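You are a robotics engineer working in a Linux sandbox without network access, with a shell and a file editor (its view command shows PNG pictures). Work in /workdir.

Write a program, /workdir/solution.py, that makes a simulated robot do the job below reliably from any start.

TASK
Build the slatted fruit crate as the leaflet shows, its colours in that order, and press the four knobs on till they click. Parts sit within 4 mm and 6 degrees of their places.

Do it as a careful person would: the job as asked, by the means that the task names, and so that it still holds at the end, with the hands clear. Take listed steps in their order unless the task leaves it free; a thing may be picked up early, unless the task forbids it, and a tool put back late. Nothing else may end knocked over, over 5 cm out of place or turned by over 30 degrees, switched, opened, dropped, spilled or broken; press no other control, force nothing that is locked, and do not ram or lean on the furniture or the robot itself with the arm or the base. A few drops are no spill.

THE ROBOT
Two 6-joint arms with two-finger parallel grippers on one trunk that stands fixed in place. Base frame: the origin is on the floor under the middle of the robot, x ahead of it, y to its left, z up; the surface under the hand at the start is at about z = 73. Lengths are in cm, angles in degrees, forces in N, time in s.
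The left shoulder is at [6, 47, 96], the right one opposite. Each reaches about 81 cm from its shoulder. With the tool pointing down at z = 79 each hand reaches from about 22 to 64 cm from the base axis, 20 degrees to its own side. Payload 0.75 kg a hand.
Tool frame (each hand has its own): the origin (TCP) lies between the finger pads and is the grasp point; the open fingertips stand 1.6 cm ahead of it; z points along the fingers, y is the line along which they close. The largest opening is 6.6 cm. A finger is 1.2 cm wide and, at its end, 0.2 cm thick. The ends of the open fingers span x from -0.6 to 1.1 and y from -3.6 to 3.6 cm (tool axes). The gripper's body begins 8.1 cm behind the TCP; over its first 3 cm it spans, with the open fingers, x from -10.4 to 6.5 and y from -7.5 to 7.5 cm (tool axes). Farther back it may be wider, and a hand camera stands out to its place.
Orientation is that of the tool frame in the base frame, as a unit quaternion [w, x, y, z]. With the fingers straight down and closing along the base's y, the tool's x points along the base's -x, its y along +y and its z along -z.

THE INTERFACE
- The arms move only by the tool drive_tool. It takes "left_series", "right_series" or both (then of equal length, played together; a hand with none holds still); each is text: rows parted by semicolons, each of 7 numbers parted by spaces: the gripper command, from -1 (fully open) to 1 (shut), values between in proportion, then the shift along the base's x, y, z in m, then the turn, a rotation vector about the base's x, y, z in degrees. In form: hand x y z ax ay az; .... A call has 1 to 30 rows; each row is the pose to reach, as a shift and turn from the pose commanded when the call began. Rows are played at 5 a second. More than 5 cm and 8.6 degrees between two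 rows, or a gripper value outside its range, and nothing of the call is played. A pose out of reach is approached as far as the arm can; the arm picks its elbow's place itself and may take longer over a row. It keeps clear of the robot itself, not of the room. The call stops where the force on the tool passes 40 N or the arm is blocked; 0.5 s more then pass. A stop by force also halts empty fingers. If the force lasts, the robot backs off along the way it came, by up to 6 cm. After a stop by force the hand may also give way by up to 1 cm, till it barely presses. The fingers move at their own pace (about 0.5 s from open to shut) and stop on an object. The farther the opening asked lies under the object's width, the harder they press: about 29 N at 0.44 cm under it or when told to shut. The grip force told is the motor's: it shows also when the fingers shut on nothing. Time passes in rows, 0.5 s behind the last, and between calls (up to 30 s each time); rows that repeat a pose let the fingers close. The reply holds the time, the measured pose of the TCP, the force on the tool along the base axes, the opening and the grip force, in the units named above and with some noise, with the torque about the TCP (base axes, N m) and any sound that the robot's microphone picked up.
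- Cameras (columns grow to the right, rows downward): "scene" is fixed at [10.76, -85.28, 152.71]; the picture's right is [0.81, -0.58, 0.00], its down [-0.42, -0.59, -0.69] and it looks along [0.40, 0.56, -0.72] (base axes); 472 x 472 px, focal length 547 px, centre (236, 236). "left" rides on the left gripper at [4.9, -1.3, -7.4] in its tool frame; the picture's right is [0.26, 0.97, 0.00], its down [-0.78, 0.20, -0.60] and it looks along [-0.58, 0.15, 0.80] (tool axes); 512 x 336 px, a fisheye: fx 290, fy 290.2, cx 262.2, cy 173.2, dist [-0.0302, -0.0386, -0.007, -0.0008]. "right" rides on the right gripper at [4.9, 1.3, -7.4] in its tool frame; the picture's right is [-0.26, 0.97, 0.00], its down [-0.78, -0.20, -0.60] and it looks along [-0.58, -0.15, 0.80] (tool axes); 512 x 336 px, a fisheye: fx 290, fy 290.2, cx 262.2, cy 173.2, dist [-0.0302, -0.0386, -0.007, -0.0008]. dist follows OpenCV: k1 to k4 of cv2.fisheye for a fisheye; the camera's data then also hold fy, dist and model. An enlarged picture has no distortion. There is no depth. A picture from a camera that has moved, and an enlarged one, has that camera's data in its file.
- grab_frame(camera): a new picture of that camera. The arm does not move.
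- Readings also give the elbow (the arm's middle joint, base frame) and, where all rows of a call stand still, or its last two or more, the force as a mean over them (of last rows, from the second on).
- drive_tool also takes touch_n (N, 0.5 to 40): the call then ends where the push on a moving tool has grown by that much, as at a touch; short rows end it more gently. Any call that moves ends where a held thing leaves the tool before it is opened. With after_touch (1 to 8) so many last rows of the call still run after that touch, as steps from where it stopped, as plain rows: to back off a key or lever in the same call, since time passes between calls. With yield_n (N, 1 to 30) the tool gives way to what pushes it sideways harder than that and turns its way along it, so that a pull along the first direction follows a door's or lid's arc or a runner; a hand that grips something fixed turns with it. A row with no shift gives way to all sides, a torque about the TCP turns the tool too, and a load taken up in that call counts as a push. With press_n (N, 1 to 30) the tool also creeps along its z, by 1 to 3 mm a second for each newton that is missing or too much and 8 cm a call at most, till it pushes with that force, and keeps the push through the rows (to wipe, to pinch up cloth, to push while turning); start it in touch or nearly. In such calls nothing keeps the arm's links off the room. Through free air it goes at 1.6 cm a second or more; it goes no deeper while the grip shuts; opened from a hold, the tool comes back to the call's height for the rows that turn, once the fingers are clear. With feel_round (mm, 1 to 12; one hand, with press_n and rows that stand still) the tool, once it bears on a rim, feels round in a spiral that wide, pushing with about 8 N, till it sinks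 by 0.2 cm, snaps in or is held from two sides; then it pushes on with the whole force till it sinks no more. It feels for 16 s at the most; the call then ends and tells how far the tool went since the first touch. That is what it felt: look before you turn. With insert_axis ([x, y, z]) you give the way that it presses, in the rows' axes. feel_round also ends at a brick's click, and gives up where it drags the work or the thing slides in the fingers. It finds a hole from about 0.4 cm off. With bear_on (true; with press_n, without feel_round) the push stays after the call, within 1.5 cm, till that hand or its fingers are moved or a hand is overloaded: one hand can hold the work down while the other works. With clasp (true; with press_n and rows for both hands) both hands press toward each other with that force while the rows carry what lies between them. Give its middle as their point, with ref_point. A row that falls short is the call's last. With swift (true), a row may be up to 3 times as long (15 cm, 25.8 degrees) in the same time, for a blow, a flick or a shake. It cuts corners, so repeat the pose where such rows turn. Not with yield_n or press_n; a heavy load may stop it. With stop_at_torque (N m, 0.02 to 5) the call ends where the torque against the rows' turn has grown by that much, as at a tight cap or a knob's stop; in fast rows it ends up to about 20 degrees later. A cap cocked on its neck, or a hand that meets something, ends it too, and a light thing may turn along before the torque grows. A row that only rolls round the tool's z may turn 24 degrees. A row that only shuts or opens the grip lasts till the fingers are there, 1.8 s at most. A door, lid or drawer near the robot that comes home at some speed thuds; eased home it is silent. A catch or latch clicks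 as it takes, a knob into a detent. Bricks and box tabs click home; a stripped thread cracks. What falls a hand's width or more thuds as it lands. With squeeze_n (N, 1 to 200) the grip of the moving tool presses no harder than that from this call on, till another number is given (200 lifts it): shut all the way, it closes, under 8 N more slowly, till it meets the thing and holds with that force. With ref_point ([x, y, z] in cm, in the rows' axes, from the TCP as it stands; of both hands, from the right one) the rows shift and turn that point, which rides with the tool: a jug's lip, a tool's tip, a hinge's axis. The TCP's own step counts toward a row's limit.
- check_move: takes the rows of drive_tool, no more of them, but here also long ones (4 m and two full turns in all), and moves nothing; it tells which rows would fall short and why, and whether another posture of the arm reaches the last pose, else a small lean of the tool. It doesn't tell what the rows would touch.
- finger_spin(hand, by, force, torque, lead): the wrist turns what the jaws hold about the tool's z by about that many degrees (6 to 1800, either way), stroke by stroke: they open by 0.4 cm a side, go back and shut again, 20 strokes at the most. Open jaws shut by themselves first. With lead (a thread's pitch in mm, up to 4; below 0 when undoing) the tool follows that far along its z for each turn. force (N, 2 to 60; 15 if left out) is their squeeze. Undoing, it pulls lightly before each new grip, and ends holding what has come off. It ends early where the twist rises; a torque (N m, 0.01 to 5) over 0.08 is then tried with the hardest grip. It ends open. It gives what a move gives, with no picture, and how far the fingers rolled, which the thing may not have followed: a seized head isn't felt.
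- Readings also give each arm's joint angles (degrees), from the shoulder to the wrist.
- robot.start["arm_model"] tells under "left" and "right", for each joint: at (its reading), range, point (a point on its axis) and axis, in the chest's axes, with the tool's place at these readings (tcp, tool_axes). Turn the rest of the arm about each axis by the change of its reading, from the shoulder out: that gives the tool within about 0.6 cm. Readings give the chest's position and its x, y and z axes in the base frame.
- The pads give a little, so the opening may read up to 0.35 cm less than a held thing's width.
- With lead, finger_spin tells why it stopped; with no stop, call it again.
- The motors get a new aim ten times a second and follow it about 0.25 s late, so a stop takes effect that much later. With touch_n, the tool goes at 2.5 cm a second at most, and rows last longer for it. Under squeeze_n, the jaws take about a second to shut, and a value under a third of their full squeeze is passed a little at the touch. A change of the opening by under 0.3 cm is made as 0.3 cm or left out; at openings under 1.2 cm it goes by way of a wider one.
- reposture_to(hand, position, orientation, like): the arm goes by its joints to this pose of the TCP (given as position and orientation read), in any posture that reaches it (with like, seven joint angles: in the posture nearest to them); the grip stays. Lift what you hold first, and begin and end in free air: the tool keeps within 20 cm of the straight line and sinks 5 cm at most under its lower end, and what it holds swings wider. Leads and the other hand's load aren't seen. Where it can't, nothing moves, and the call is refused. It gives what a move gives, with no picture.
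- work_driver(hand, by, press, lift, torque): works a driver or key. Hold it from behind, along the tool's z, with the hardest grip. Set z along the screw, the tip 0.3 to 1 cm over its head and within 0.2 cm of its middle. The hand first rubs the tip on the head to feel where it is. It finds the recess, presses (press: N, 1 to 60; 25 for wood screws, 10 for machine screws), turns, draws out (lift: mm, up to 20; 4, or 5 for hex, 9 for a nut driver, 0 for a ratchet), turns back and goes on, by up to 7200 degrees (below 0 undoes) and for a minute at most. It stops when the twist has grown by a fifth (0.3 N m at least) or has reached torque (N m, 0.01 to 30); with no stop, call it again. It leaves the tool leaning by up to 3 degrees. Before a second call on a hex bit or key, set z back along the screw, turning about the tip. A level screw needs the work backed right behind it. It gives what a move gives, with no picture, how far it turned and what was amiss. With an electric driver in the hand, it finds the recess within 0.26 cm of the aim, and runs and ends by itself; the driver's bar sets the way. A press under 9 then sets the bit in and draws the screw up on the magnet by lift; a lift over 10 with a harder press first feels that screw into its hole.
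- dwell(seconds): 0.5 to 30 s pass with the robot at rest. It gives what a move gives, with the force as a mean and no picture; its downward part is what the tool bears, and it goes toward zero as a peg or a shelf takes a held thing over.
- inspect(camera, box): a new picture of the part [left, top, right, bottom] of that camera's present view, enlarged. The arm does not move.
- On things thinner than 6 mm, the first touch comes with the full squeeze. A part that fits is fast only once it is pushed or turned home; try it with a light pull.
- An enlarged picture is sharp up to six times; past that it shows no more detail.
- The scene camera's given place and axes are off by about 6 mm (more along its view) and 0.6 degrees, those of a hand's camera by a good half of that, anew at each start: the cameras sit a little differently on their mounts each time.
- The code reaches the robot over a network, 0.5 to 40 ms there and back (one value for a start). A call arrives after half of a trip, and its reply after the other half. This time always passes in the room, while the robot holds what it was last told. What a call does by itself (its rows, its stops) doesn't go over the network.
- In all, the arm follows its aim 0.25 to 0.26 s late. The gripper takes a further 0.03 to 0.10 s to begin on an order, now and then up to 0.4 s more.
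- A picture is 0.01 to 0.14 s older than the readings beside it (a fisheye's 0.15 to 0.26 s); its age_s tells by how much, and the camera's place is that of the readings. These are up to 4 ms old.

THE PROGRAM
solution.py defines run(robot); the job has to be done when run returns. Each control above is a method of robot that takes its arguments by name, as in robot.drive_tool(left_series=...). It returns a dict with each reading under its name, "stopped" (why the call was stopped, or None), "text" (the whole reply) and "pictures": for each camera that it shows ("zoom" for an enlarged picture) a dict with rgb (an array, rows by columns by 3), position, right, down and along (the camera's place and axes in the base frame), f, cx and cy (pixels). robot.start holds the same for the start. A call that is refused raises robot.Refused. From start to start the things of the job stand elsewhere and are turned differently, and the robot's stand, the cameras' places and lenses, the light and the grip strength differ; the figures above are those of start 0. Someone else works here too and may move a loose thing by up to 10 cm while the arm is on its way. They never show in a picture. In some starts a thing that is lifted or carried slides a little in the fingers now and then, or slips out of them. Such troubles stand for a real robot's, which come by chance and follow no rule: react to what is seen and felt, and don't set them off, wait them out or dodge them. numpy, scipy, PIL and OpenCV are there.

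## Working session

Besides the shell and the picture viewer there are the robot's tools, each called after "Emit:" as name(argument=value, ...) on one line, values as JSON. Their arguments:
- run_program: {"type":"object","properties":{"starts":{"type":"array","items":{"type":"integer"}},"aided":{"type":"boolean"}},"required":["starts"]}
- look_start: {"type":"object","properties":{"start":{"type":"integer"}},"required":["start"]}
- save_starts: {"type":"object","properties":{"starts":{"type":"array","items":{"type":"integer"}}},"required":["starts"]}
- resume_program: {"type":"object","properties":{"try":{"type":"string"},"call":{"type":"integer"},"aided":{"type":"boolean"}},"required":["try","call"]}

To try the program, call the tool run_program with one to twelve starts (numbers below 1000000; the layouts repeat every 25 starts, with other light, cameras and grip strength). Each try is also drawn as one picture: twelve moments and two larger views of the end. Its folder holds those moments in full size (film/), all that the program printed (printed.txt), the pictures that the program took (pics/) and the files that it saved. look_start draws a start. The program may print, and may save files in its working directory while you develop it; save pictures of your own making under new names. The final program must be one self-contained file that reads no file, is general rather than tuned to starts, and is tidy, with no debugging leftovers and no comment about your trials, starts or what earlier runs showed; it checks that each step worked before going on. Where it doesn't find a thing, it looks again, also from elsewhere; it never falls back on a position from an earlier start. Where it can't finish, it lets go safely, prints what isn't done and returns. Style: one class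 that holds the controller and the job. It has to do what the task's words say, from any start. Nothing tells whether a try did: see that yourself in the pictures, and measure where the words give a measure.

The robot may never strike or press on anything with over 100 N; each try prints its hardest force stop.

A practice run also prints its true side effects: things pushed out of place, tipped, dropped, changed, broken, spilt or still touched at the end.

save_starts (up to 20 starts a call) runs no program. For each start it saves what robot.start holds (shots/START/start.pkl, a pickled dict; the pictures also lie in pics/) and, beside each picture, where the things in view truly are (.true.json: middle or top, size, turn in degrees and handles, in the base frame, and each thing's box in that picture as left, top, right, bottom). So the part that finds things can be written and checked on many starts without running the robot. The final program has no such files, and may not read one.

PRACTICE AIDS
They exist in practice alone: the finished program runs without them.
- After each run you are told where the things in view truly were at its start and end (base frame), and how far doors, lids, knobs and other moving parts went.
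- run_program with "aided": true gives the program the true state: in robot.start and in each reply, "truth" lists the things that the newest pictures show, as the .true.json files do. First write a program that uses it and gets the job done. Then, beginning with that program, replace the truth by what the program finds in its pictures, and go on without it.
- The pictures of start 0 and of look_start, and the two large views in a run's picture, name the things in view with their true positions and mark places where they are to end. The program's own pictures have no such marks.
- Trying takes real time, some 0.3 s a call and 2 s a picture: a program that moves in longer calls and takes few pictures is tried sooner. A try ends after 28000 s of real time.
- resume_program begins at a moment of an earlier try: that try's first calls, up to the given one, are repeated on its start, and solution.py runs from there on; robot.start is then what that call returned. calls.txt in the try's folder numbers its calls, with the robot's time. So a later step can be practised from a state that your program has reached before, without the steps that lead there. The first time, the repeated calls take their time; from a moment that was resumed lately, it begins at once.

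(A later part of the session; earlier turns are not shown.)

```bash
cd /workdir && cat src/e_plan.py
```

```text
    # Planning

    def heights(self, margin, without=None):
        """The height of what stands in each cell, with all things widened by the margin."""
        tops = np.zeros_like(self.floor)
        for thing in self.things():
            for piece in SHAPES[thing.kind].pieces if thing is not without and thing.state != "held" else []:
                corners = carry(thing.pose, piece)
                outline = cv2.convexHull(np.int32(np.stack(cells_of(corners)[::-1], -1)))
                tops = np.maximum(tops, cv2.fillConvexPoly(0 * tops, outline, float(corners[:, 2].max())))
        widening = cv2.getStructuringElement(cv2.MORPH_ELLIPSE, 2 * (2 * round(margin / CELL) + 1,))
        return np.maximum(cv2.dilate(tops, widening), self.floor)

    @staticmethod
    def room(points, tops):
        return (points[..., 2] - tops[cells_of(points)]).min(-1)

    def clearance(self, arm, tools, opening, tops, body_tops=None):
        """How far the gripper and the forearm stay over everything in each pose."""
        q = self.joints(arm, tools)
        wrists = frame(about(2, q[..., 0]) @ about(1, q[..., 1] + q[..., 2]), carry(tools, -arm.links[2] * UP))
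        pads = carry(tools, FINGER_SKIN + np.multiply.outer(opening, FINGER_SIDE))
        body = np.concatenate([carry(tools, BODY_SKIN), carry(wrists, FOREARM_UNDERSIDE)], -2)
        return np.minimum(self.room(pads, tops), self.room(body, tops if body_tops is None else body_tops))

    def grasps(self, arm, part, building, walls=0):
        """The best way to take a part for each way of holding it. Closing pads square up what they meet askew."""
        roll, on_side, hole = roll_of(part.pose), lying(part.pose), HOLE[part.kind]
        flips, width, height, depth = (0, 180), 2.2, THICK, 0.55
        offsets = [CHOKE - hole] if building else hole * np.array([-0.8, -0.45, 0, 0.45, 0.8])
        pitches = (0, -10, -20) if building else (0, -12, 12, -24, 24, -36, 36, -48)
        leans, skews = ([0], [0]) if building else (range(-16, 17, 8), range(-32, 33, 8))
        knob, standing = part.kind == "knob", part.kind == "knob" and abs(part.pose[2, 2]) > 0.95
        if knob:
            offsets, flips, roll, width, height, depth = [0], (-90, 90), 0, 2.3, 0.6, 0.65
            pitches = (0, -10, 10, -20, 20, -30) if building else (0, -15, 15, -30, 30, -42, 42, -50, 50, -56)
            leans, skews = [0] if building else (0, -8, 8), np.arange(0, 360, 7.5) if standing else [0]
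        elif on_side:
            roll, width, height = roll - np.sign(roll) * np.pi / 2, THICK, 2.2
            if part.kind == "handle":
                offsets, width, height = (-6.2, -1.2, 0, 1.2, 6.2), 1.3, 1.4
        offset, flip, pitch, lean, skew, play = combos(offsets, flips, pitches, leans, skews, (0.45, 0.75, 1.3))
        by_bar = (part.kind == "handle") & on_side & (abs(offset) < 3)
        point = carry(part.pose, np.c_[offset * np.cos(flip * RAD), 0 * offset, 3.5 * by_bar])
        wrist = about(2, flip * RAD) @ about(1, pitch * RAD) @ DOWN
        slant, skew = about(2, skew * RAD) @ about(int(knob), lean * RAD), skew * (not standing)
        tools, askew = pinching(about(2, yaw_of(part.pose)) @ slant @ wrist, point, depth), abs(lean * RAD - roll)
        opening = width + 2 * play
        if not knob:
            pads = carry(pinching(slant @ wrist, np.zeros(3), depth), FINGER_SKIN)
            spread = (slant @ wrist)[:, 1:2, 1] * FINGER_SIDE[:, 1]
            clear = (width * np.cos(roll) + height * abs(np.sin(roll))) / 2 + play[:, None]
            needs = np.where(pads[..., 2] < height / 2 + 0.3, (clear * np.sign(spread) - pads[..., 1]) / spread, 0)
            one, other = needs.reshape(len(needs), 2, -1).max(2).T / 2
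            tools, opening = shifted(tools, (other - one)[:, None] / 2 * tools[:, :3, 1]), one + other
        cost = (self.strain(arm, tools) + 0.015 * abs(pitch) + 0.07 * abs(skew) + 0.02 * abs(lean) + 3 * askew
                + 0.08 * abs(offset) + 0.05 * (offset > 0) + (0.2 + 0.02 * abs(skew)) * (play < 1) + 1.5 * (play < 0.5))
        for tool in self.botched:
            cost[(abs(tools - tool) * [6, 6, 6, 1]).max((1, 2)) < 1] += np.inf if building else 3
        good = np.flatnonzero(np.isfinite(cost) & (askew < (0.1 if building else 0.6)) & (opening < OPEN))
        if part.kind == "handle" and on_side:
            ends = (FINGER_SKIN + np.multiply.outer(opening[good], FINGER_SIDE))[:, FINGER_SKIN[:, 2] > -1]
            spare = gap(SHAPES["handle"].planes, carry(inverse(part.pose) @ tools[good], ends)).min((1, 2))
            cost[good] += 8 * np.clip(0.55 - spare, 0, None)
            good = good[spare > 0.25]
        tops = np.maximum([self.heights(0.6, part), self.heights(0.6)], walls)
        room = self.clearance(arm, tools[good], opening[good], *tops)
        back = np.full(len(cost), 9.0)
        back[good] = np.clip(0.25 - room, 0, None) / -tools[good, 2, 2]
        bite = ((depth - back) * np.cos(pitch * RAD) + 0.4 * abs(np.sin(pitch * RAD))
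                + (height * np.cos(askew) - width * np.sin(askew)) / 2)
        deeper = np.clip(0.6 - bite, 0, np.minimum(back, 0.3)) * (not building)
        back, bite = back - deeper, bite + deeper * np.cos(pitch * RAD)
        tools = shifted(tools, -back[:, None] * tools[:, :3, 2])
        closed = pinching(about(2, yaw_of(part.pose)) @ about(0, roll) @ wrist, point, depth - back)
        cost = np.where(bite > (0.6 if building else 0.2), cost + 8 * np.clip(0.8 - bite, 0, None), np.inf)
        variants = 3 * len(leans) * len(skews)
        best = np.arange(0, len(cost), variants) + cost.reshape(-1, variants).argmin(1)
        best = best[np.isfinite(cost[best])]
        return Record(tools=tools[best], holds=inverse(closed[best]) @ part.pose, opening=opening[best],
                      cost=cost[best], width=width)

    def apart(self, kind, poses):
        """How far the middle line of a part in each pose is from the crate."""
        local = carry(inverse(self.crate.pose) @ poses, spine_of(kind))[..., :2]
        return length(np.clip(abs(local) - CRATE_HALF, 0, None)).min(-1)

    def effort(self, part, walls=0):
        """The cost of the easiest grasp that either hand has on a part."""
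        return min(self.grasps(arm, part, False, walls).cost.min(initial=99) for arm in self.arms)

    def hemmed_in(self, part):
        """Whether the finished crate would make a part hard to take, and harder than it is now."""
        walls = self.cover(self.crate, 1.6) * (MAT + POST_TOP + 1.2)
        if self.grasps(self.right, part, True, walls).cost.min(initial=99) < 3:
            return False
        later = self.effort(part, walls)
        return later > 3 and later > self.effort(part) + 1

    def cheapest(self, arm, part, goals, costs, building, grasps=None):
        """The cheapest way for an arm to take a part and let go of it in one of the goal poses, if there is any."""
        grasps = grasps or self.grasps(arm, part, building)
        reverse, tops = inverse(grasps.holds), self.heights(0.6, part)
        wrists = carry(goals, reverse[:, :3, 3] - arm.links[2] * reverse[:, :3, 2])
        lowest = np.min([carry(goals, carry(reverse, corner))[..., 2] for corner in BODY[:, 1::2].reshape(-1, 3)], 0)
        near, clear = length(wrists - arm.shoulder) < REACH, lowest > self.ground(goals[:, None, :3, 3]) - 0.5
        pairs = np.argwhere(near & clear)
        pairs = pairs[np.argsort(costs[pairs[:, 0]] + grasps.cost[pairs[:, 1]])][:40000]
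        best = None
        for goal, grasp in (pairs[first:first + 800].T for first in range(0, len(pairs), 800)):
            cost = costs[goal] + grasps.cost[grasp]
            if best and best.cost < cost[0] + 0.5:
                break
            tools = goals[goal] @ reverse[grasp]
            rise = self.crate.pose[2, 3] + POST_TOP + 4.5 - goals[goal, 2, 3] if building else 2
            ends = np.array([tools, backed(tools)] if lying(part.pose) else [tools])
            cost += self.strain(arm, np.array([tools, shifted(ends[-1], np.multiply.outer(rise, UP))])).max(0)
            cost += 0.1 * building * np.clip(carry(inverse(tools), self.crate.pose[:3, 3])[:, 0] + 4, 0, None)
            good = np.flatnonzero(np.isfinite(cost))
            drop = np.zeros(len(cost))
            drop[good] = np.clip(0.1 - self.clearance(arm, ends[:, good], grasps.width + 1.2, tops).min(0), 0, None)
            allowed = 0.6 if not building else 0.1 if part.kind == "knob" else 3.0
            cost = np.where(drop < allowed, cost + drop / allowed, np.inf)
            k = cost.argmin()
            if cost[k] < (best.cost if best else np.inf):
                best = Record(arm=arm, part=part, cost=cost[k], number=goal[k], goal=goals[goal[k]], width=grasps.width,
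                              tool=grasps.tools[grasp[k]], hold=grasps.holds[grasp[k]], effort=grasps.cost[grasp[k]],
                              opening=grasps.opening[grasp[k]])
        return best

    def spots(self, part, aside):
        """Free places for a part: the poses in which it is let go, those in which it comes to rest, and their costs."""
        knob = part.kind == "knob"
        x, y, yaw = combos(np.arange(25, 64, 1.5), np.arange(-74, 20, 1.5), np.arange(0, 360, 15) * RAD)
        places = frame(about(2, yaw), np.c_[x, y, self.ground(np.c_[x, y])])
        taken = self.reserved | (self.heights(0, part) > MAT + 0.2) | self.cover(self.crate, 1.5)
        under = cells_of(carry(places, spine_of(part.kind)))
        space, mat = depth_in(~taken)[under], self.ground(GRID) == MAT
        overhang = np.r_[9, 9, 7 * [1], 9, 9]
        firm = np.where(places[:, 2, 3:] == MAT, depth_in(mat)[under] + overhang, depth_in(~mat)[under])
        brink = depth_in(self.table)[under]
        space = np.minimum(space, firm + 0.4) * (brink > 3)
        keep = space.min(1) > (5.5 if lying(part.pose) and not knob else 3.4)
        places, space, brink = places[keep], np.minimum(space[keep], 7).mean(1), brink[keep].min(1)
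        flat = shifted(places, -SHAPES[part.kind].corners[:, 2].min() * UP)
        ready, tops = np.full(len(flat), np.inf), self.heights(1.0, part)
        for pitch in (0, -10, -20):
            tools = flat @ pinching(about(1, pitch * RAD) @ DOWN, [0 if knob else CHOKE - HOLE[part.kind], 0, 0], 0.3)
            farther = shifted(tools, 0.7 * unit(tools[:, :3, 3] - self.right.shoulder))
            strain = self.strain(self.right, farther) - 0.04 * pitch
            for some in np.array_split(np.flatnonzero(np.isfinite(strain) & np.isinf(ready)), 12):
                ready[some] = np.where(self.clearance(self.right, tools[some], 3.8, tops) > 0, strain[some], np.inf)
        far = 7 + 0.3 * abs(length(places[:, :2, 3] - self.right.shoulder[:2]) - 38)
        moved = length(places[:, :2, 3] - part.pose[:2, 3])
        costs = 0.015 * moved + 0.3 * np.clip(8 - brink, 0, None)
        if aside:
            costs += 0.7 * space + 2 * (places[:, 1, 3] > -22) * (not knob)
        else:
            costs -= 0.3 * space
        ways = [(0, 0, np.minimum(ready, far))]
        if lying(part.pose):
            roll = roll_of(part.pose) / RAD
            leans = {"knob": (0, 10, 20), "handle": (16, 20, 24)}.get(part.kind, (45,))
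            again = far + 9 + 0.8 * np.clip(14 - self.apart(part.kind, places), 0, None) + 3 * (moved < 4)
            ways = [(np.sign(roll) * lean, 0, ways[0][2] + 0.03 * lean) for lean in leans] + [(roll, roll, again + 3)]
            ways += [(88, 88, again), (105, 105, again + 1.5)] * knob
        poses = []
        for rolls in zip(*((held, rest) for held, rest, _ in ways)):
            turned = about(0, np.array(rolls) * RAD)
            rise = -(SHAPES[part.kind].corners @ turned[:, 2].T).min(0)
            poses.append((places @ frame(turned, np.outer(rise, UP))[:, None]).reshape(-1, 4, 4))
        return poses[0], poses[1], np.concatenate([costs + extra for _, _, extra in ways])

    def plan_move(self, parts, aside=False):
        """The cheapest way to lay one of the parts where the right hand takes it better."""
        plans = []
        for part in parts:
            goals, rests, costs = self.spots(part, aside)
            for plan in filter(None, (self.cheapest(arm, part, goals, costs, False) for arm in self.arms)):
                plan.rest, plan.aside = rests[plan.number], aside
                plans.append(plan)
        return min(plans, key=lambda plan: plan.cost, default=None)

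    def plan_clearing(self, parts):
        """A way to lay aside the nearest loose part that may keep the hand from one of these."""
        near = np.any([self.cover(part, 8) for part in parts], 0)
        distance = depth_in(~np.any([self.cover(part, 0) for part in parts], 0))
        others = [other for other in self.parts if other.state == "loose" and all(other is not part for part in parts)]
        for other in sorted(others, key=lambda other: distance[self.cover(other, 0)].min()):
            if near[self.cover(other, 0)].any():
                self.reserved = near
                plan = self.plan_move([other], aside=True)
                if plan and plan.effort < HARD:
                    return plan
        self.reserved[:] = False

    def plan_views(self, knob):
        """An arm and up to three of its poses from which its camera sees a knob closely and from different sides."""
        yaw, pitch, back = combos(range(0, 360, 20), (0, -20, 20), (1, 1.6))
        place, tops, choices = knob.pose[:3, 3], self.heights(2.0), []
        tools = frame(about(2, yaw * RAD) @ about(1, pitch * RAD) @ DOWN, place)
        tools = tools @ frame(place=np.outer(back, [4, 0, -9]))
        for arm in self.arms:
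            eyes = (tools @ arm.mount)[:, :3, 3]
            hidden = entry(self.solids(knob, place)[0], place - 0.5 * UP, eyes).min(1, initial=9) < 1
            cost = 0.2 * self.strain(arm, tools) + 0.004 * abs(pitch) + 0.4 * back
            cost[hidden | (self.clearance(arm, tools, OPEN, tops) < 2)] = np.inf
            sights, spread, chosen, worth = unit(eyes - place), np.full(len(cost), 2.0), [], 0.3 * (arm is self.right)
            while len(chosen) < 3 and (spread - cost).max() > -0.5:
                chosen.append((spread - cost).argmax())
                worth += (spread - cost).max() + 0.5
                spread = np.minimum(spread, 2 * length(sights - sights[chosen[-1]]) - 0.3)
            swings = self.true_joints(arm, tools[chosen])[:, 5]
            choices.append((worth, arm, list(tools[chosen][np.argsort(swings)])))
        return max(choices, key=lambda choice: choice[0])[1:]

    def plan_press(self, part, point):
        """The right tool's easiest pose with the tips of its shut fingers on a point of a part."""
        yaw, pitch = combos(range(0, 360, 15), range(-30, 31, 10))
        tools = pinching(about(2, yaw * RAD) @ about(1, pitch * RAD) @ DOWN, point, 0)
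        room = self.clearance(self.right, shifted(tools, 0.5 * UP), 0.0, self.heights(0.4, part))
        swing = length(turn_of(tools[:, :3, :3] @ self.tool(self.right)[:3, :3].T))
        cost = self.strain(self.right, tools) + 0.06 * abs(pitch) + 0.3 * swing + 3 * np.clip(0.8 - room, 0, None)
        if np.isinf(cost.min()):
            raise Setback("the crate is out of reach")
        return tools[cost.argmin()]

    def plan_drag(self, parts):
        """The best way to draw one end of a slat into the open, with the tips of the shut fingers on it."""
        end, way, yaw, pitch = combos((-1, 1), range(0, 360, 20), range(0, 360, 20), range(-40, 41, 20))
        shifts, plans = np.linspace(0, 7, 5)[:, None, None] * about(2, way * RAD)[..., 0], []
        for part, arm in itertools.product(parts, self.arms):
            lower = (self.ground(GRID) < part.pose[2, 3]) & (self.heights(0, part) < MAT + 0.2)
            points = carry(part.pose, np.outer(end, [HOLE[part.kind], 0, 0])) + (1.1 if lying(part.pose) else 0.7) * UP
            tools = pinching(about(2, yaw * RAD) @ about(1, pitch * RAD) @ DOWN, points + shifts, 0)
            room = np.minimum(depth_in(self.table & lower), 5)[cells_of(points + shifts)]
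            cost = self.strain(arm, tools).max(0) + 0.02 * abs(abs(pitch) - 20) - 0.4 * (room.mean(0) + room[-1])
            cost += np.clip(length((points + shifts[-1] - arm.shoulder)[:, :2]) - 50, 0, None)
            cost[room.min(0) < np.minimum(room[0], 1.5) - 0.4] = np.inf
            good = np.flatnonzero(np.isfinite(cost))
            good = good[self.clearance(arm, tools[:, good], 0.0, self.heights(0.6, part)).min(0) > 0.1]
            if len(good):
                best = good[cost[good].argmin()]
                plans.append(Record(arm=arm, part=part, cost=cost[best], tools=tools[:, best]))
        return min(plans, key=lambda plan: plan.cost, default=None)

    def plan_pull(self, stuck):
        """The way of the crate to where the right hand reaches all posts upright and the middle stays free for
        passing parts on, and the parts that crowd it; None if it had best stay."""
        loose, start = [part for part in self.parts if part.state == "loose"], self.crate.pose
        x, y, swing = combos(np.arange(30, 53, 1.5), np.arange(-35, -13, 1.5), np.arange(-40, 41, 10) * RAD)
        steps = np.vstack([np.zeros(3), np.c_[x - start[0, 3], y - start[1, 3], swing]])
        paths = steps[:, None] * np.linspace(0, 1, 9)[:, None]
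        paths = frame(about(2, paths[..., 2]) @ start[:3, :3], start[:3, 3] + paths * [1, 1, 0])
        posts, back, moved = carry(paths[:, -1], POSTS), inverse(paths), steps.any(1)
        second, farthest = np.sort(length(posts[..., :2] - self.right.shoulder[:2]))[:, 2:].T
        overhang = (abs(carry(inverse(self.mat), posts)[..., :2]) - MAT_HALF).max((1, 2))
        excess = np.array([farthest - 54, farthest - 59, second - 54, overhang + 1.5, posts[..., 1].max(1) + 12])
        cost = [0.6, 6, 3, 4, 0.6] @ np.clip(excess, 0, None) + 0.03 * length(steps[:, :2]) + 2 * abs(steps[:, 2])
        blocked = (self.floor[cells_of(carry(paths, 1.2 * POSTS))] > MAT + 0.1)[:, 1:].any((1, 2))
        cost += moved * (6 + 6 * (self.progress() > 0) + 60 * blocked)
        crowding = []
        for part in loose:
            local = carry(back, carry(part.pose, spine_of(part.kind)))[..., :2]
            apart = length(np.clip(abs(local) - CRATE_HALF, 0, None)).min(-1) - 1.1
            swept = (apart < np.minimum(1.5, apart[:, :1] - 0.2)).any(1)
            margin = 12 if lying(part.pose) else {"handle": 6, "knob": 4.5}.get(part.kind, 2.5)
            crowding.append(swept | (apart[:, -1] < margin) & moved)
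            cost += crowding[-1] * (0.7 if part.kind == "knob" else 1.3)
            cost += 40 * swept * any(part is other for other in stuck)
        for best in itertools.takewhile(lambda best: moved[best], np.argsort(cost)[:60]):
            grip = self.plan_crate_grip(paths[best])
            if grip is not None:
                crowd = [part for part, near in zip(loose, crowding) if near[best]]
                return Record(path=paths[best], grip=grip, crowd=crowd)

    def plan_crate_grip(self, path):
        """The right tool's pose in the crate's frame, with the fingers round the top of one of its long sides."""
        side, offset, flip, pitch, lean = combos((-1, 1), range(-10, 11), (0, 180), range(-40, 41, 10),
                                                 range(-30, 31, 10))
        height = np.full(len(side), 1.3)
        for seat in (part.seat for part in self.parts if (part.kind, part.state) == ("long", "built")):
            height = np.maximum(height, seat[2, 3] * (side * seat[1, 3] > 0))
        grips = pinching(about(0, lean * RAD) @ about(2, flip * RAD) @ about(1, pitch * RAD) @ DOWN,
                         np.c_[offset, side * POST_Y, height], 0.3)
        cost = self.strain(self.right, path[::4, None] @ grips).max(0)
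        cost += 0.08 * abs(lean) + 0.02 * abs(pitch) + 0.05 * abs(offset)
        good = np.flatnonzero(np.isfinite(cost))
        room = self.clearance(self.right, path[0] @ grips[good], 4.2, self.heights(0.3), self.heights(0.7))
        cost = np.where(room > -0.35, cost[good] + 3 * np.clip(0.1 - room, 0, None), np.inf)
        if np.isfinite(cost).any():
            return shifted(grips[good[cost.argmin()]], max(0, 0.1 - room[cost.argmin()]) * UP)
```

```bash
cd /workdir && cat src/f_hand.py
```

```text
    # Surveying

    def tour(self, stride):
        """Pictures of the whole table from every so many of the hands' viewpoints, and from the scene camera."""
        views, side = [], self.robot.start["pictures"]["scene"]["position"][1]
        for arm in (self.left, self.right):
            for number, (x, y, z, *angles) in enumerate(VIEWPOINTS[arm.hand][::stride]):
                yaw, pitch, roll = np.array(angles) * RAD
                self.visit(arm, frame(about(2, yaw) @ about(1, pitch) @ about(0, roll) @ DOWN, [x, y, z]), OPEN)
                views.append(self.look(arm))
                arm.drag = np.clip(self.now[arm.hand + "_ft_force"][2], arm.drag, 12)
                if number == 0 and (side > 0) == (arm is self.left):
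                    views += [self.scene_tile(left, top) for left in (0, 157, 314) for top in (0, 157, 314)]
        return views

    def scene_tile(self, left, top):
        reply = self.robot.inspect(camera="scene", box=[left, top, left + 157, top + 157])
        return self.new_view(reply["pictures"]["zoom"], None)

    def survey(self, stride):
        """Maps everything anew; the first survey also calibrates the arms and the cameras."""
        first = not self.calibrated
        views = self.tour(1 if first else stride)
        if first:
            self.calibrate(views)
            self.balance_white(views)
        shares = self.top_view(views)
        if first:
            self.map_furniture(shares)
        self.parts = [part for part in self.parts if part.state in ON_POSTS]
        self.map_crate(shares, views)
        self.map_top(views)
        self.map_seats(views)
        self.map_parts(shares, views)
        if first:
            self.map_floor()
            self.calibrated = True
        self.parts = [part for part in self.parts if (part.kind, part.state) != ("knob", "loose") or self.study(part)]

    def study(self, knob):
        """Looks at a knob closely from several sides, to see which way its bore points; tells whether it is there."""
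        arm, tools = self.plan_views(knob)
        close = []
        for tool in tools:
            self.visit(arm, tool, OPEN)
            view, place = self.look(arm), knob.pose[:3, 3]
            outline, _ = self.red_outline(view, place)
            if outline is not None:
                place[:] = on_level(view.pose, rays(view, (outline.min(0) + outline.max(0)) / 2), place[2])
                close.append(self.enlarge(view, place, 2.5))
        return not tools or self.orient(knob, close)

    def confirm(self, part, view, doubt, guesses=(), least=0.3):
        if part.kind == "knob":
            view, least = self.enlarge(view, part.pose[:3, 3], 2.5), 0.55
        if not self.relocate(part, [view], doubt, guesses, least):
            raise Setback(f"the {part.colour} {part.kind} part is not where it should be")

    def check_hold(self, arm, view, least):
        """Measures how the held part sits in the fingers, in which it may have slid or drooped."""
        part, pads, hold = arm.load, frame(place=[0.42, 0, 1]), squared(arm.hold, arm.nominal)
        if part.kind == "knob":
            part.pose = view.tool @ arm.nominal
            self.confirm(part, view, (0.2, 0.2, 0.2, 0.3, 0.3, 0.3), [view.tool @ hold])
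        else:
            part.pose = view.tool @ hold
            droops, slides = combos((0, -6, 6, -13, 13), (0, -1, 1))[:, 1:]
            guesses = view.tool @ pads @ frame(about(1, droops * RAD)) @ inverse(pads) @ hold
            guesses = guesses @ frame(place=np.outer(slides, [1, 0, 0]))
            self.confirm(part, view, (0.5, 0.12, 0.4, 1.5, 3, 0.7), guesses, least)
        arm.hold = inverse(view.tool) @ part.pose

    # Handling

    def pick(self, plan):
        arm, part = plan.arm, plan.part
        grasp = inverse(part.pose) @ plan.tool
        self.visit(arm, self.raised(arm, plan.tool, 5.5), plan.opening)
        self.confirm(part, self.look(arm), (0.5, 0.5, 0.25, 1.5, 0.4, 3), part.pose @ SLIDES, 0.5)
        arm.source = part.pose @ grasp
        height = self.sink(arm, arm.source, (3.2, 1.8, 0.9, 0.4, 0.1, 0))
        if height > 0.9 or abs(self.grip(arm, 0) - plan.width) > 0.6:
            self.botched.append(arm.source)
            raise Setback(f"the fingers missed the {part.colour} {part.kind} part")
        arm.load, part.state = part, "held"
        arm.hold = arm.nominal = inverse(shifted(arm.source, height * UP)) @ arm.source @ plan.hold
        self.lift(arm, 1.5, 4, pace=0.5)
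        self.check_hold(arm, self.look(arm), 0.3)

    def release(self, arm, state):
        arm.load.state, arm.load = state, None
        self.grip(arm, max(self.now[arm.hand + "_opening"] + 1.4, 2.6))

    def put(self, arm, tool):
        self.visit(arm, self.raised(arm, tool, 3.5))
        self.sink(arm, tool, (1.8, 0.9, 0.4, 0.1))
        self.release(arm, "loose")

    def move(self, plan):
        """Takes a part and lays it on the best free place that the hold allows."""
        arm, part = plan.arm, plan.part
        goals, rests, costs = self.spots(part, plan.aside)
        self.pick(plan)
        grasp = Record(tools=[None], holds=arm.hold[None], opening=[None], cost=np.zeros(1), width=plan.width)
        plan = self.cheapest(arm, part, goals, costs, False, grasp)
        if plan is None:
            raise Setback(f"the {part.colour} {part.kind} part cannot be laid down as it is held")
        tool = plan.goal @ inverse(arm.hold)
        self.put(arm, shifted(tool, max(0.1, 0.2 - self.clearance(arm, tool, plan.width + 1.2, self.heights(0))) * UP))
        part.pose = rests[plan.number]
        if abs(roll_of(plan.goal) - roll_of(part.pose)) > 0.1:
            if part.kind == "handle":
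                self.grip(arm, 4.2)
            tool = self.tool(arm)
            self.lead(arm, np.linspace(tool, shifted(backed(tool), 0.2 * UP), 4)[1:], 0.4)
        self.lift(arm, 2.5, 5.5)
        if part.kind != "knob":
            self.confirm(part, self.look(arm), (0.7, 0.7, 0.1, 2, 0.5, 4), part.pose @ SLIDES, 0.4)
        elif not self.study(part):
            raise Setback("a knob has rolled away")

    def drag(self, plan):
        """Slides a slat that cannot be gripped where it lies."""
        arm = plan.arm
        self.visit(arm, self.raised(arm, plan.tools[0], 5.5), 3.6)
        self.grip(arm, 0)
        if self.sink(arm, plan.tools[0], (3.2, 1.8, 0.9, 0.4, 0.1, 0)) > 0.6:
            raise Setback(f"the fingers did not get to the {plan.part.colour} {plan.part.kind} part")
        self.lead(arm, shifted(plan.tools, -0.6 * UP), 0.3)
        self.lift(arm, 2, 5)
        self.survey(2)

    def pull(self, pull):
        """Slides the crate along a path, holding it by one of its long sides."""
        arm = self.right
        self.visit(arm, self.raised(arm, self.crate.pose @ pull.grip, 6), 4.2)
        self.confirm(self.crate, self.look(arm), (0.5, 0.5, 0.2, 0.2, 0.2, 3))
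        if self.sink(arm, self.crate.pose @ pull.grip, (3.2, 1.8, 0.9, 0.4, 0.1, 0)) > 0.6:
            raise Setback("the fingers did not get round the crate's side")
        if abs(self.grip(arm, 0, squeeze_n=20) - 2.4) > 0.7:
            raise Setback("the fingers missed the crate's side")
        for end in pull.path[1:]:
            self.lead(arm, end @ pull.grip, 0.4)
        self.set_pose(self.crate, pull.path[-1])
        self.grip(arm, 4.2, squeeze_n=200)
        self.lift(arm, 3, 6, 9, 12)
        self.confirm(self.crate, self.look(arm), (1, 1, 0.05, 0.2, 0.2, 5))

    # Building

    def sight(self, arm):
        """Measures the held part, if any, and the crate in one picture."""
        view = self.look(arm)
        if arm.load:
            self.check_hold(arm, view, 0.5)
        self.confirm(self.crate, view, CRATE_DOUBT)
        return view

    def miss(self, pose, kind, seat):
        """Where the holes of a part in this pose are, measured from their seat, in the base's axes."""
        holes = spine_of(kind)[::10]
        return carry(pose, holes) - carry(self.crate.pose @ seat, holes)

    def aim_at(self, arm, seat, rise):
        return shifted(self.crate.pose @ seat, rise * UP) @ inverse(arm.hold)

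    def engage(self, arm, seat, tips):
        """Sets the held part on its posts, not so deep that it could jam; tells whether they have come through."""
        part, depth = arm.load, max(1.0, 0.15 * HOLE[arm.load.kind])
        self.lead(arm, self.aim_at(arm, seat, tips + 3.3))
        self.sight(arm)
        goal = self.aim_at(arm, seat, tips)
        for rise in (2.2, 1.4, 0.9, 0.6, 0.45, 0.35, 0.3, 0.25):
            self.sink(arm, goal, [rise])
            if rise < 0.7 and length(self.miss(self.tool(arm) @ arm.hold, part.kind, seat)[:, :2]).max() < 0.09:
                break
        self.sink(arm, goal, np.linspace(0.1, -depth, 4), 6)
        view = self.look(arm)
        self.check_hold(arm, view, 0.5)
        self.relocate(self.crate, [view], CRATE_DOUBT)
        miss = self.miss(part.pose, part.kind, seat)
        return miss[:, 2].max() < tips - depth / 2 and length(miss[:, :2]).max() < 0.5

    def thread(self, arm, seat):
        """Brings the held part down its posts and lets go; tells whether it has stuck on the way."""
        part = arm.load
        tips = POST_TOP - SHAPES[part.kind].corners[:, 2].min() - seat[2, 3]
        self.clicked = False
        self.visit(arm, self.aim_at(arm, seat, tips + 5))
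        for _ in range(3):
            if self.engage(arm, seat, tips):
                break
            self.lead(arm, [self.aim_at(arm, seat, tips + rise) for rise in (0.3, 1.5, 4.5)], 0.5)
        else:
            raise Setback(f"the {part.colour} {part.kind} part does not go onto the posts")
        part.state, part.seat, place = "threaded", seat, self.crate.pose @ seat
        height = self.miss(part.pose, part.kind, seat)[:, 2].mean()
        level = about(2, yaw_of(part.pose) - yaw_of(place)) @ place[:3, :3]
        goal = frame(level, part.pose[:3, 3] - height * UP) @ inverse(arm.hold)
        lowest = max(0.15, 0.2 - self.clearance(arm, goal, 3.6, self.heights(0.6, part)))
        if part.kind != "knob":
            height = self.sink(arm, goal, np.linspace(height, lowest, int(abs(height - lowest) / 1.1) + 2)[1:], 6)
        self.release(arm, "threaded")
        self.lift(arm, *np.linspace(0, max(6, tips + 3 - height), 5)[1:])
        self.check_seat(part, self.sight(arm))
        return height > lowest + 0.6

    def check_seat(self, part, view):
        """Measures how high each end of a threaded part is over its seat."""
        part.pose = self.crate.pose @ part.seat
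        play = 0.3 if part.kind == "knob" else 0.06
        part.state = "loose"
        self.confirm(part, view, (play, play, 0.5, 1, 3, 0.3), self.perches(part)[1:])
        miss = self.miss(part.pose, part.kind, part.seat)
        if length(miss[:, :2]).max() > 0.8:
            raise Setback(f"the {part.colour} {part.kind} part is off its posts")
        part.state = "threaded"
        return miss[:, 2]

    def press(self, part, end, force):
        """Presses on one end of a threaded part with shut fingers; tells how high over its seat that end stays."""
        arm, top = self.right, [end * max(0, HOLE[part.kind] - CHOKE), 0, SHAPES[part.kind].corners[:, 2].max()]
        seated = self.crate.pose @ part.seat
        stance, clear = inverse(seated) @ self.plan_press(part, carry(seated, top)), POST_TOP + 5.5 - part.seat[2, 3]
        self.visit(arm, self.raised(arm, seated @ stance, clear), 3.6)
        if part.kind == "knob":
            self.check_seat(part, self.look(arm))
            seated = shifted(seated, (part.pose - seated)[:3, 3] * [1, 1, 0])
        else:
            self.sight(arm)
            seated = self.crate.pose @ part.seat
        self.grip(arm, 0)
        rises = np.r_[np.arange(clear - 2, 1.3, -1.1), 1.1, 0.7, 0.4, 0.1, -0.2, 14 * [-0.5]]
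        height = self.sink(arm, seated @ stance, rises, force)
        self.lift(arm, *np.linspace(0, clear - height, 5)[1:])
        self.grip(arm, 3.6)
        return height

    def settle(self, part, stuck):
        """Makes sure that a threaded part is home: a knob is pressed till it clicks, a slat where it has stuck."""
        heights = self.miss(part.pose, part.kind, part.seat)[:, 2]
        if part.kind == "knob":
            for force in (22, 27, 29):
                if not self.clicked:
                    self.press(part, 0, force)
                    self.check_seat(part, self.look(self.right))
            self.silent_knobs += not self.clicked
        elif stuck or heights.max() > 0.6:
            for force in (10, 14, 18):
                felt = max(self.press(part, end, force) for end in 2 * np.argsort(-heights) - 1)
                heights = self.check_seat(part, self.sight(self.right))
                if felt < 0.6 or heights.max() < 0.3:
                    break
            else:
                raise Setback(f"the {part.colour} {part.kind} part does not go down")
        part.state, part.pose = "built", self.crate.pose @ part.seat

    def recover(self):
        """Gets both hands empty and clear of the work; what they hold goes back to where it came from."""
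        self.reserved[:] = False
        self.clicked = False
        for arm in self.arms:
            if arm.parked:
                continue
            if arm.load and arm.load.state == "held" and self.grip(arm, 0) > 0.6:
                self.botched.append(arm.source)
                self.lift(arm, 1.5, 4, pace=0.5)
                self.put(arm, shifted(arm.source, 0.3 * UP))
            elif arm.load:
                self.release(arm, arm.load.state)
            self.grip(arm, min(OPEN, max(3.6, arm.opening)), squeeze_n=200)
            self.lift(arm, 2, 5)
```

```bash
cd /workdir && cat src/b_arm.py src/c_move.py src/g_job.py
```

```text
class CrateBuilder:
    def __init__(self, robot):
        self.robot = robot
        self.now = robot.start
        self.right, self.left = self.arms = self.new_arm("right"), self.new_arm("left")
        self.calibrated, self.scene_error = False, np.eye(4)
        self.balance = {}
        self.parts, self.crate = [], None
        self.mat, self.table = None, None
        self.floor = np.full(GRID.shape[:2], MAT, np.float32)
        self.reserved = np.zeros(GRID.shape[:2], bool)
        self.botched = []
        self.clicked, self.silent_knobs = False, 0

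    # Arms

    def new_arm(self, hand):
        model = self.now["arm_model"][hand]
        point, tcp = np.array(model["point"]), np.array(model["tcp"])
        upper = point[3] - point[1]
        arm = Record(hand=hand, shoulder=point[1] + self.now["chest position"],
                     links=(length(upper), length(point[5] - point[3]), length(tcp - point[5])),
                     crook=np.arctan2(length(upper[:2]), upper[2]) - model["at"][1] * RAD,
                     errors=np.zeros(22), opening=OPEN, load=None, hold=None, nominal=None, source=None, parked=False,
                     aim=frame(DOWN, self.now[hand + "_position"]), way=np.zeros(6), drag=5.5)
        arm.mount = inverse(self.reading(arm)) @ self.camera_frame(self.now["pictures"][hand])
        return arm

    def reading(self, arm):
        w, x, y, z = self.now[arm.hand + "_orientation"]
        return frame(Rotation.from_quat([x, y, z, w]).as_matrix(), self.now[arm.hand + "_position"])

    @staticmethod
    def forward(arm, q):
        upper, fore, hand = arm.links
        base = about(2, q[..., 0])
        forearm = base @ about(1, q[..., 1] + q[..., 2])
        tool = forearm @ about(2, q[..., 3]) @ about(1, q[..., 4]) @ about(2, q[..., 5])
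        elbow = arm.shoulder + upper * (base @ about(1, q[..., 1] + arm.crook))[..., 2]
        return frame(tool, elbow + fore * forearm[..., 2] + hand * tool[..., 2])

    @staticmethod
    def joints(arm, pose):
        upper, fore, hand = arm.links
        wrist = pose[..., :3, 3] - hand * pose[..., :3, 2] - arm.shoulder
        bend = np.arccos(np.clip((length(wrist) ** 2 - upper ** 2 - fore ** 2) / (2 * upper * fore), -1, 1))
        swing = np.arctan2(wrist[..., 1], wrist[..., 0])
        lean = np.arctan2(length(wrist[..., :2]), wrist[..., 2])
        lean = lean - np.arctan2(fore * np.sin(bend), upper + fore * np.cos(bend))
        rest = np.swapaxes(about(2, swing) @ about(1, lean + bend), -1, -2) @ pose[..., :3, :3]
        return np.stack([swing, lean - arm.crook, bend + arm.crook, np.arctan2(rest[..., 1, 2], rest[..., 0, 2]),
                         np.arccos(np.clip(rest[..., 2, 2], -1, 1)),
                         np.arctan2(rest[..., 2, 1], -rest[..., 2, 0])], -1)

    @staticmethod
    def joint_errors(arm, q, errors):
        """How far the joints truly are from their readings: an offset each, and sag under the arm's weight."""
        forearm = about(1, q[..., 1] + q[..., 2])
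        wrist = forearm @ about(2, q[..., 3])
        tool = (wrist @ about(1, q[..., 4]))[..., 2]
        lever = np.cross(UP, tool)
        elbow = 3.7 * forearm[..., 0, 2] + 0.8 * tool[..., 0]
        loads = np.stack([0 * elbow, elbow + 6.7 * np.sin(q[..., 1] + arm.crook) - 5, elbow - 3,
                          (lever * forearm[..., 2]).sum(-1), (lever * wrist[..., 1]).sum(-1), 0 * elbow], -1)
        return errors[:6] + loads * np.r_[0, errors[18:22], 0]

    def true_tool(self, arm, q, errors=None):
        errors = arm.errors if errors is None else errors
        base = shifted(frame(turn(errors[15:18])), errors[12:15] + arm.shoulder) @ frame(place=-arm.shoulder)
        return base @ self.forward(arm, q + self.joint_errors(arm, q, errors))

    def true_joints(self, arm, pose):
        """The joint readings at which the tool truly has this pose."""
        base = shifted(frame(turn(arm.errors[15:18])), arm.errors[12:15] + arm.shoulder) @ frame(place=-arm.shoulder)
        q = self.joints(arm, inverse(base) @ pose)
        return q - self.joint_errors(arm, q - arm.errors[:6], arm.errors)

    def angles(self, arm):
        return self.joints(arm, self.reading(arm))

    def tool(self, arm):
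        return self.true_tool(arm, self.angles(arm))

    def strain(self, arm, poses):
        """Zero for easy poses, rising toward the joints' limits and infinite beyond them."""
        q = self.true_joints(arm, poses)
        room = np.minimum(q - LOW, HIGH - q) / SHUNNED
        return np.where(room.min(-1) > 0, np.clip(1 - room, 0, 1).sum(-1), np.inf)

    @staticmethod
    def raised(arm, pose, rise, spare=0.0):
        """The pose that much higher, drawn toward the shoulder till it lies within reach with this much to spare."""
        pose = shifted(pose, np.multiply.outer(rise, UP))
        wrist = pose[..., :3, 3] - arm.links[2] * pose[..., :3, 2] - arm.shoulder
        return shifted(pose, wrist * (np.minimum(1, (REACH + 0.2 - spare) / length(wrist)) - 1)[..., None])

    # Motion

    def play(self, arm, poses, **options):
        for first in range(0, len(poses), 30):
            batch = np.array(poses[first:first + 30])
            rows = np.c_[np.full(len(batch), 1 - 2 * arm.opening / OPEN), (batch[:, :3, 3] - arm.aim[:3, 3]) / 100,
                         turn_of(batch[:, :3, :3] @ arm.aim[:3, :3].T) / RAD]
            series = ";".join(" ".join(f"{value:.5f}" for value in row) for row in rows)
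            self.now = self.robot.drive_tool(**{arm.hand + "_series": series}, **options)
            arm.aim = batch[-1]
            self.clicked |= any(sound in str(self.now.get("heard")) for sound in ("snap", "click"))
            short = step_of(inverse(self.reading(arm)) @ arm.aim)
            if self.now["stopped"] or length(short[:3]) > 4.5 or length(short[3:]) > 14 * RAD:
                arm.aim, arm.way = self.reading(arm), np.zeros(6)
                raise Setback(f"the {arm.hand} arm {self.now['stopped'] or 'fell short of its aim'}")

    def reached(self, arm):
        """The pose that the command would have if the tool trailed it by the joints' slack alone."""
        return self.forward(arm, self.angles(arm) + arm.way * SLACK)

    def lead(self, arm, poses, pace=1.0):
        """Takes the tool through true poses. The rows count from where it has got to, so what it trails is made up."""
        q, rows, arm.aim = self.angles(arm), [], self.reached(arm)
        command = q + arm.way * SLACK
        for goal in self.true_joints(arm, np.reshape(poses, (-1, 4, 4))):
            arm.way, q = np.where(abs(goal - q) > 0.06 * RAD, np.sign(goal - q), arm.way), goal
            start, command = command, goal + arm.way * SLACK
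            fine = self.forward(arm, np.linspace(start, command, 21))
            steps = step_of(inverse(fine[:-1]) @ fine[1:])
            count = int(20 / pace * max(length(steps[:, :3]).max() / 4.6, length(steps[:, 3:]).max() / (8.2 * RAD))) + 1
            rows += list(self.forward(arm, np.linspace(start, command, count + 1)[1:]))
        self.play(arm, rows)

    def grip(self, arm, opening, **options):
        arm.opening = opening
        self.play(arm, [arm.aim], **options)
        return self.now[arm.hand + "_opening"]

    def route(self, arm, goal, spare):
        """The way to a pose along the lowest level that passes over everything."""
        tops, ends, routes = self.heights(2.0), (self.tool(arm), goal), []
        for level in range(78, 112, 3):
            rises = [max(0, level - pose[2, 3]) for pose in ends]
            up, down = (self.raised(arm, pose, steps, np.minimum(spare, 0.4 * steps)) for pose, steps in
                        zip(ends, (np.linspace(0, rise, int(np.ceil(rise / 4.4)) + 1) for rise in rises)))
            path = self.true_tool(arm, np.linspace(*self.true_joints(arm, np.array([up[-1], down[-1]])), 40))
            room = self.clearance(arm, path, max(arm.opening, 2.4), tops)
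            if arm.load:
                room = np.minimum(room, self.room(carry(path @ arm.hold, SHAPES[arm.load.kind].cloud), tops) - 1.5)
            cost = np.clip(2 - room, 0, 3).sum() + 0.02 * sum(rises)
            cost += 30 * (rises[1] > 0 and np.isinf(self.strain(arm, down[-1])))
            routes.append((cost, [*up[1:], *down[::-1]]))
        return min(routes, key=lambda route: route[0])[1]

    def travel(self, arm, goal):
        """Goes to a pose; where the arm falls short on the way, it goes on from there less stretched."""
        arm.parked = False
        for spare in (2, 4, 6):
            try:
                return self.lead(arm, self.route(arm, goal, spare))
            except Setback:
                if self.now["stopped"] or spare == 6:
                    raise

    def park(self, arm):
        if not arm.parked:
            side = np.sign(arm.shoulder[1])
            self.travel(arm, frame(about(2, -20 * side * RAD) @ DOWN, [26, 42 * side, 108]))
            arm.parked = True

    def visit(self, arm, goal, opening=None):
        self.park(self.left if arm is self.right else self.right)
        arm.opening = opening or arm.opening
        self.travel(arm, goal)

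    def sink(self, arm, goal, rises, force=4.0):
        """Comes down on a pose by way of these heights over it, till it presses with that force or something clicks,
        and then eases off. Tells how high over the pose it has ended."""
        wound, height, clicked = np.zeros(3), np.inf, self.clicked
        for rise in rises:
            self.lead(arm, self.raised(arm, goal, max(rise, height - 0.3) if wound.any() else rise))
            push, height = self.now[arm.hand + "_ft_force"][2] - arm.drag, self.tool(arm)[2, 3] - goal[2, 3]
            wound = (wound + (arm.aim - self.reached(arm))[:3, 3]) * (push > 1.5)
            if push > force or self.clicked != clicked:
                break
        if wound.any():
            self.play(arm, shifted(arm.aim, np.outer((1 / 3, 2 / 3, 1), -wound)))
        return height

    def lift(self, arm, *rises, pace=1.0):
        self.lead(arm, self.raised(arm, self.tool(arm), np.array(rises)), pace)


    # The job

    def place_crate(self):
        """Clears a way for the crate and draws it to where it is built, unless it stands well already."""
        stuck = []
        for _ in range(6):
            pull = self.plan_pull(stuck)
            if pull is None:
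                break
            corridor = np.any([self.cover(self.crate, 0, pose) for pose in pull.path], 0)
            for part in sorted(pull.crowd, key=lambda part: (part.kind == "knob", part.pose[1, 3])):
                if not any(part is other for other in stuck):
                    self.reserved = corridor | self.cover(self.crate, 0.5 if part.kind == "short" else 4, pull.path[-1])
                    plan = self.plan_move([part], aside=True)
                    if plan is None:
                        stuck.append(part)
                        break
                    self.move(plan)
            else:
                self.pull(pull)
                stuck = []
        self.reserved[:] = False

    def make_room(self, step):
        """Lays aside the parts of later steps that the growing crate would hem in."""
        self.reserved = self.cover(self.crate, 4)
        for part in self.parts:
            if part.state == "loose" and part.colour != step.colour and self.hemmed_in(part):
                plan = self.plan_move([part], aside=True)
                if plan and plan.effort < HARD + 3:
                    self.move(plan)
        self.reserved[:] = False

    def fetch(self, step, parts):
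        """Lays one of the parts ready. If that is too hard, it first clears a neighbour away or draws the part in."""
        plan = self.plan_move(parts)
        if parts and (plan is None or plan.effort > HARD):
            clearing = self.plan_clearing(parts)
            drag = not clearing and step.kind != "knob" and self.plan_drag(parts)
            if drag:
                return self.drag(drag)
            plan = clearing or plan
        if plan is None:
            raise Setback(f"no {step.colour} {step.kind} part can be reached")
        self.move(plan)
        self.reserved[:] = False

    def free_seats(self, step):
        taken = [part.seat[:3, 3] for part in self.parts if part.state in ON_POSTS]
        return [seat for seat in step.seats if all(length(seat[:3, 3] - place) > 1 for place in taken)]

    def complete(self, step):
        """Fills the seats of one step of the leaflet."""
        for _ in range(20):
            seats = self.free_seats(step)
            if not seats:
                return
            turns = np.arange(0, 360, 15 if step.kind == "knob" else 180) * RAD
            seats = (np.array(seats)[:, None] @ frame(about(2, turns))).reshape(-1, 4, 4)
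            parts = [part for part in self.parts if (part.colour, part.state) == (step.colour, "loose")]
            plans = [self.cheapest(self.right, part, self.crate.pose @ seats, np.zeros(len(seats)), True)
                     for part in parts if not lying(part.pose)]
            plan = min(filter(None, plans), default=None,
                       key=lambda plan: plan.cost + 0.4 * min(self.apart(step.kind, plan.part.pose), 9))
            if plan:
                self.pick(plan)
                self.settle(plan.part, self.thread(self.right, seats[plan.number]))
            else:
                self.fetch(step, parts)
        raise Setback("the parts do not come within reach")

    def progress(self):
        return sum(part.state == "built" for part in self.parts)

    def work(self, stride):
        """Looks at everything anew and goes on from the state in which it finds the crate."""
        self.recover()
        self.survey(stride)
        for part in self.parts:
            if part.state == "threaded":
                self.settle(part, True)
        self.place_crate()
        for step in STEPS:
            if self.free_seats(step):
                self.make_room(step)
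                self.complete(step)

    def withdraw(self):
        for _ in range(3):
            try:
                self.recover()
                self.park(self.right)
                self.park(self.left)
                return
            except (Setback, self.robot.Refused):
                continue

    def build(self):
        """Starts anew after each setback, as long as the crate keeps growing, and tells what is left undone.
        A picture that the sums cannot make sense of counts as a setback."""
        setbacks, trouble = 0, None
        while setbacks < 10:
            before = self.progress()
            try:
                self.work(2 - (setbacks > 1))
                break
            except (Setback, self.robot.Refused, ValueError, IndexError, cv2.error) as error:
                setbacks, trouble = 1 + setbacks * (self.progress() == before), error
        self.withdraw()
        missing = [f"{len(self.free_seats(step))} {step.colour} {step.kind}" for step in STEPS if self.free_seats(step)]
        if missing:
            print(f"Not done: these parts are not on the crate: {', '.join(missing)}; {trouble}.")
        if self.silent_knobs:
            print(f"Not sure: {self.silent_knobs} of the knobs were pressed hard but not heard to click.")


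def run(robot):
    CrateBuilder(robot).build()
```

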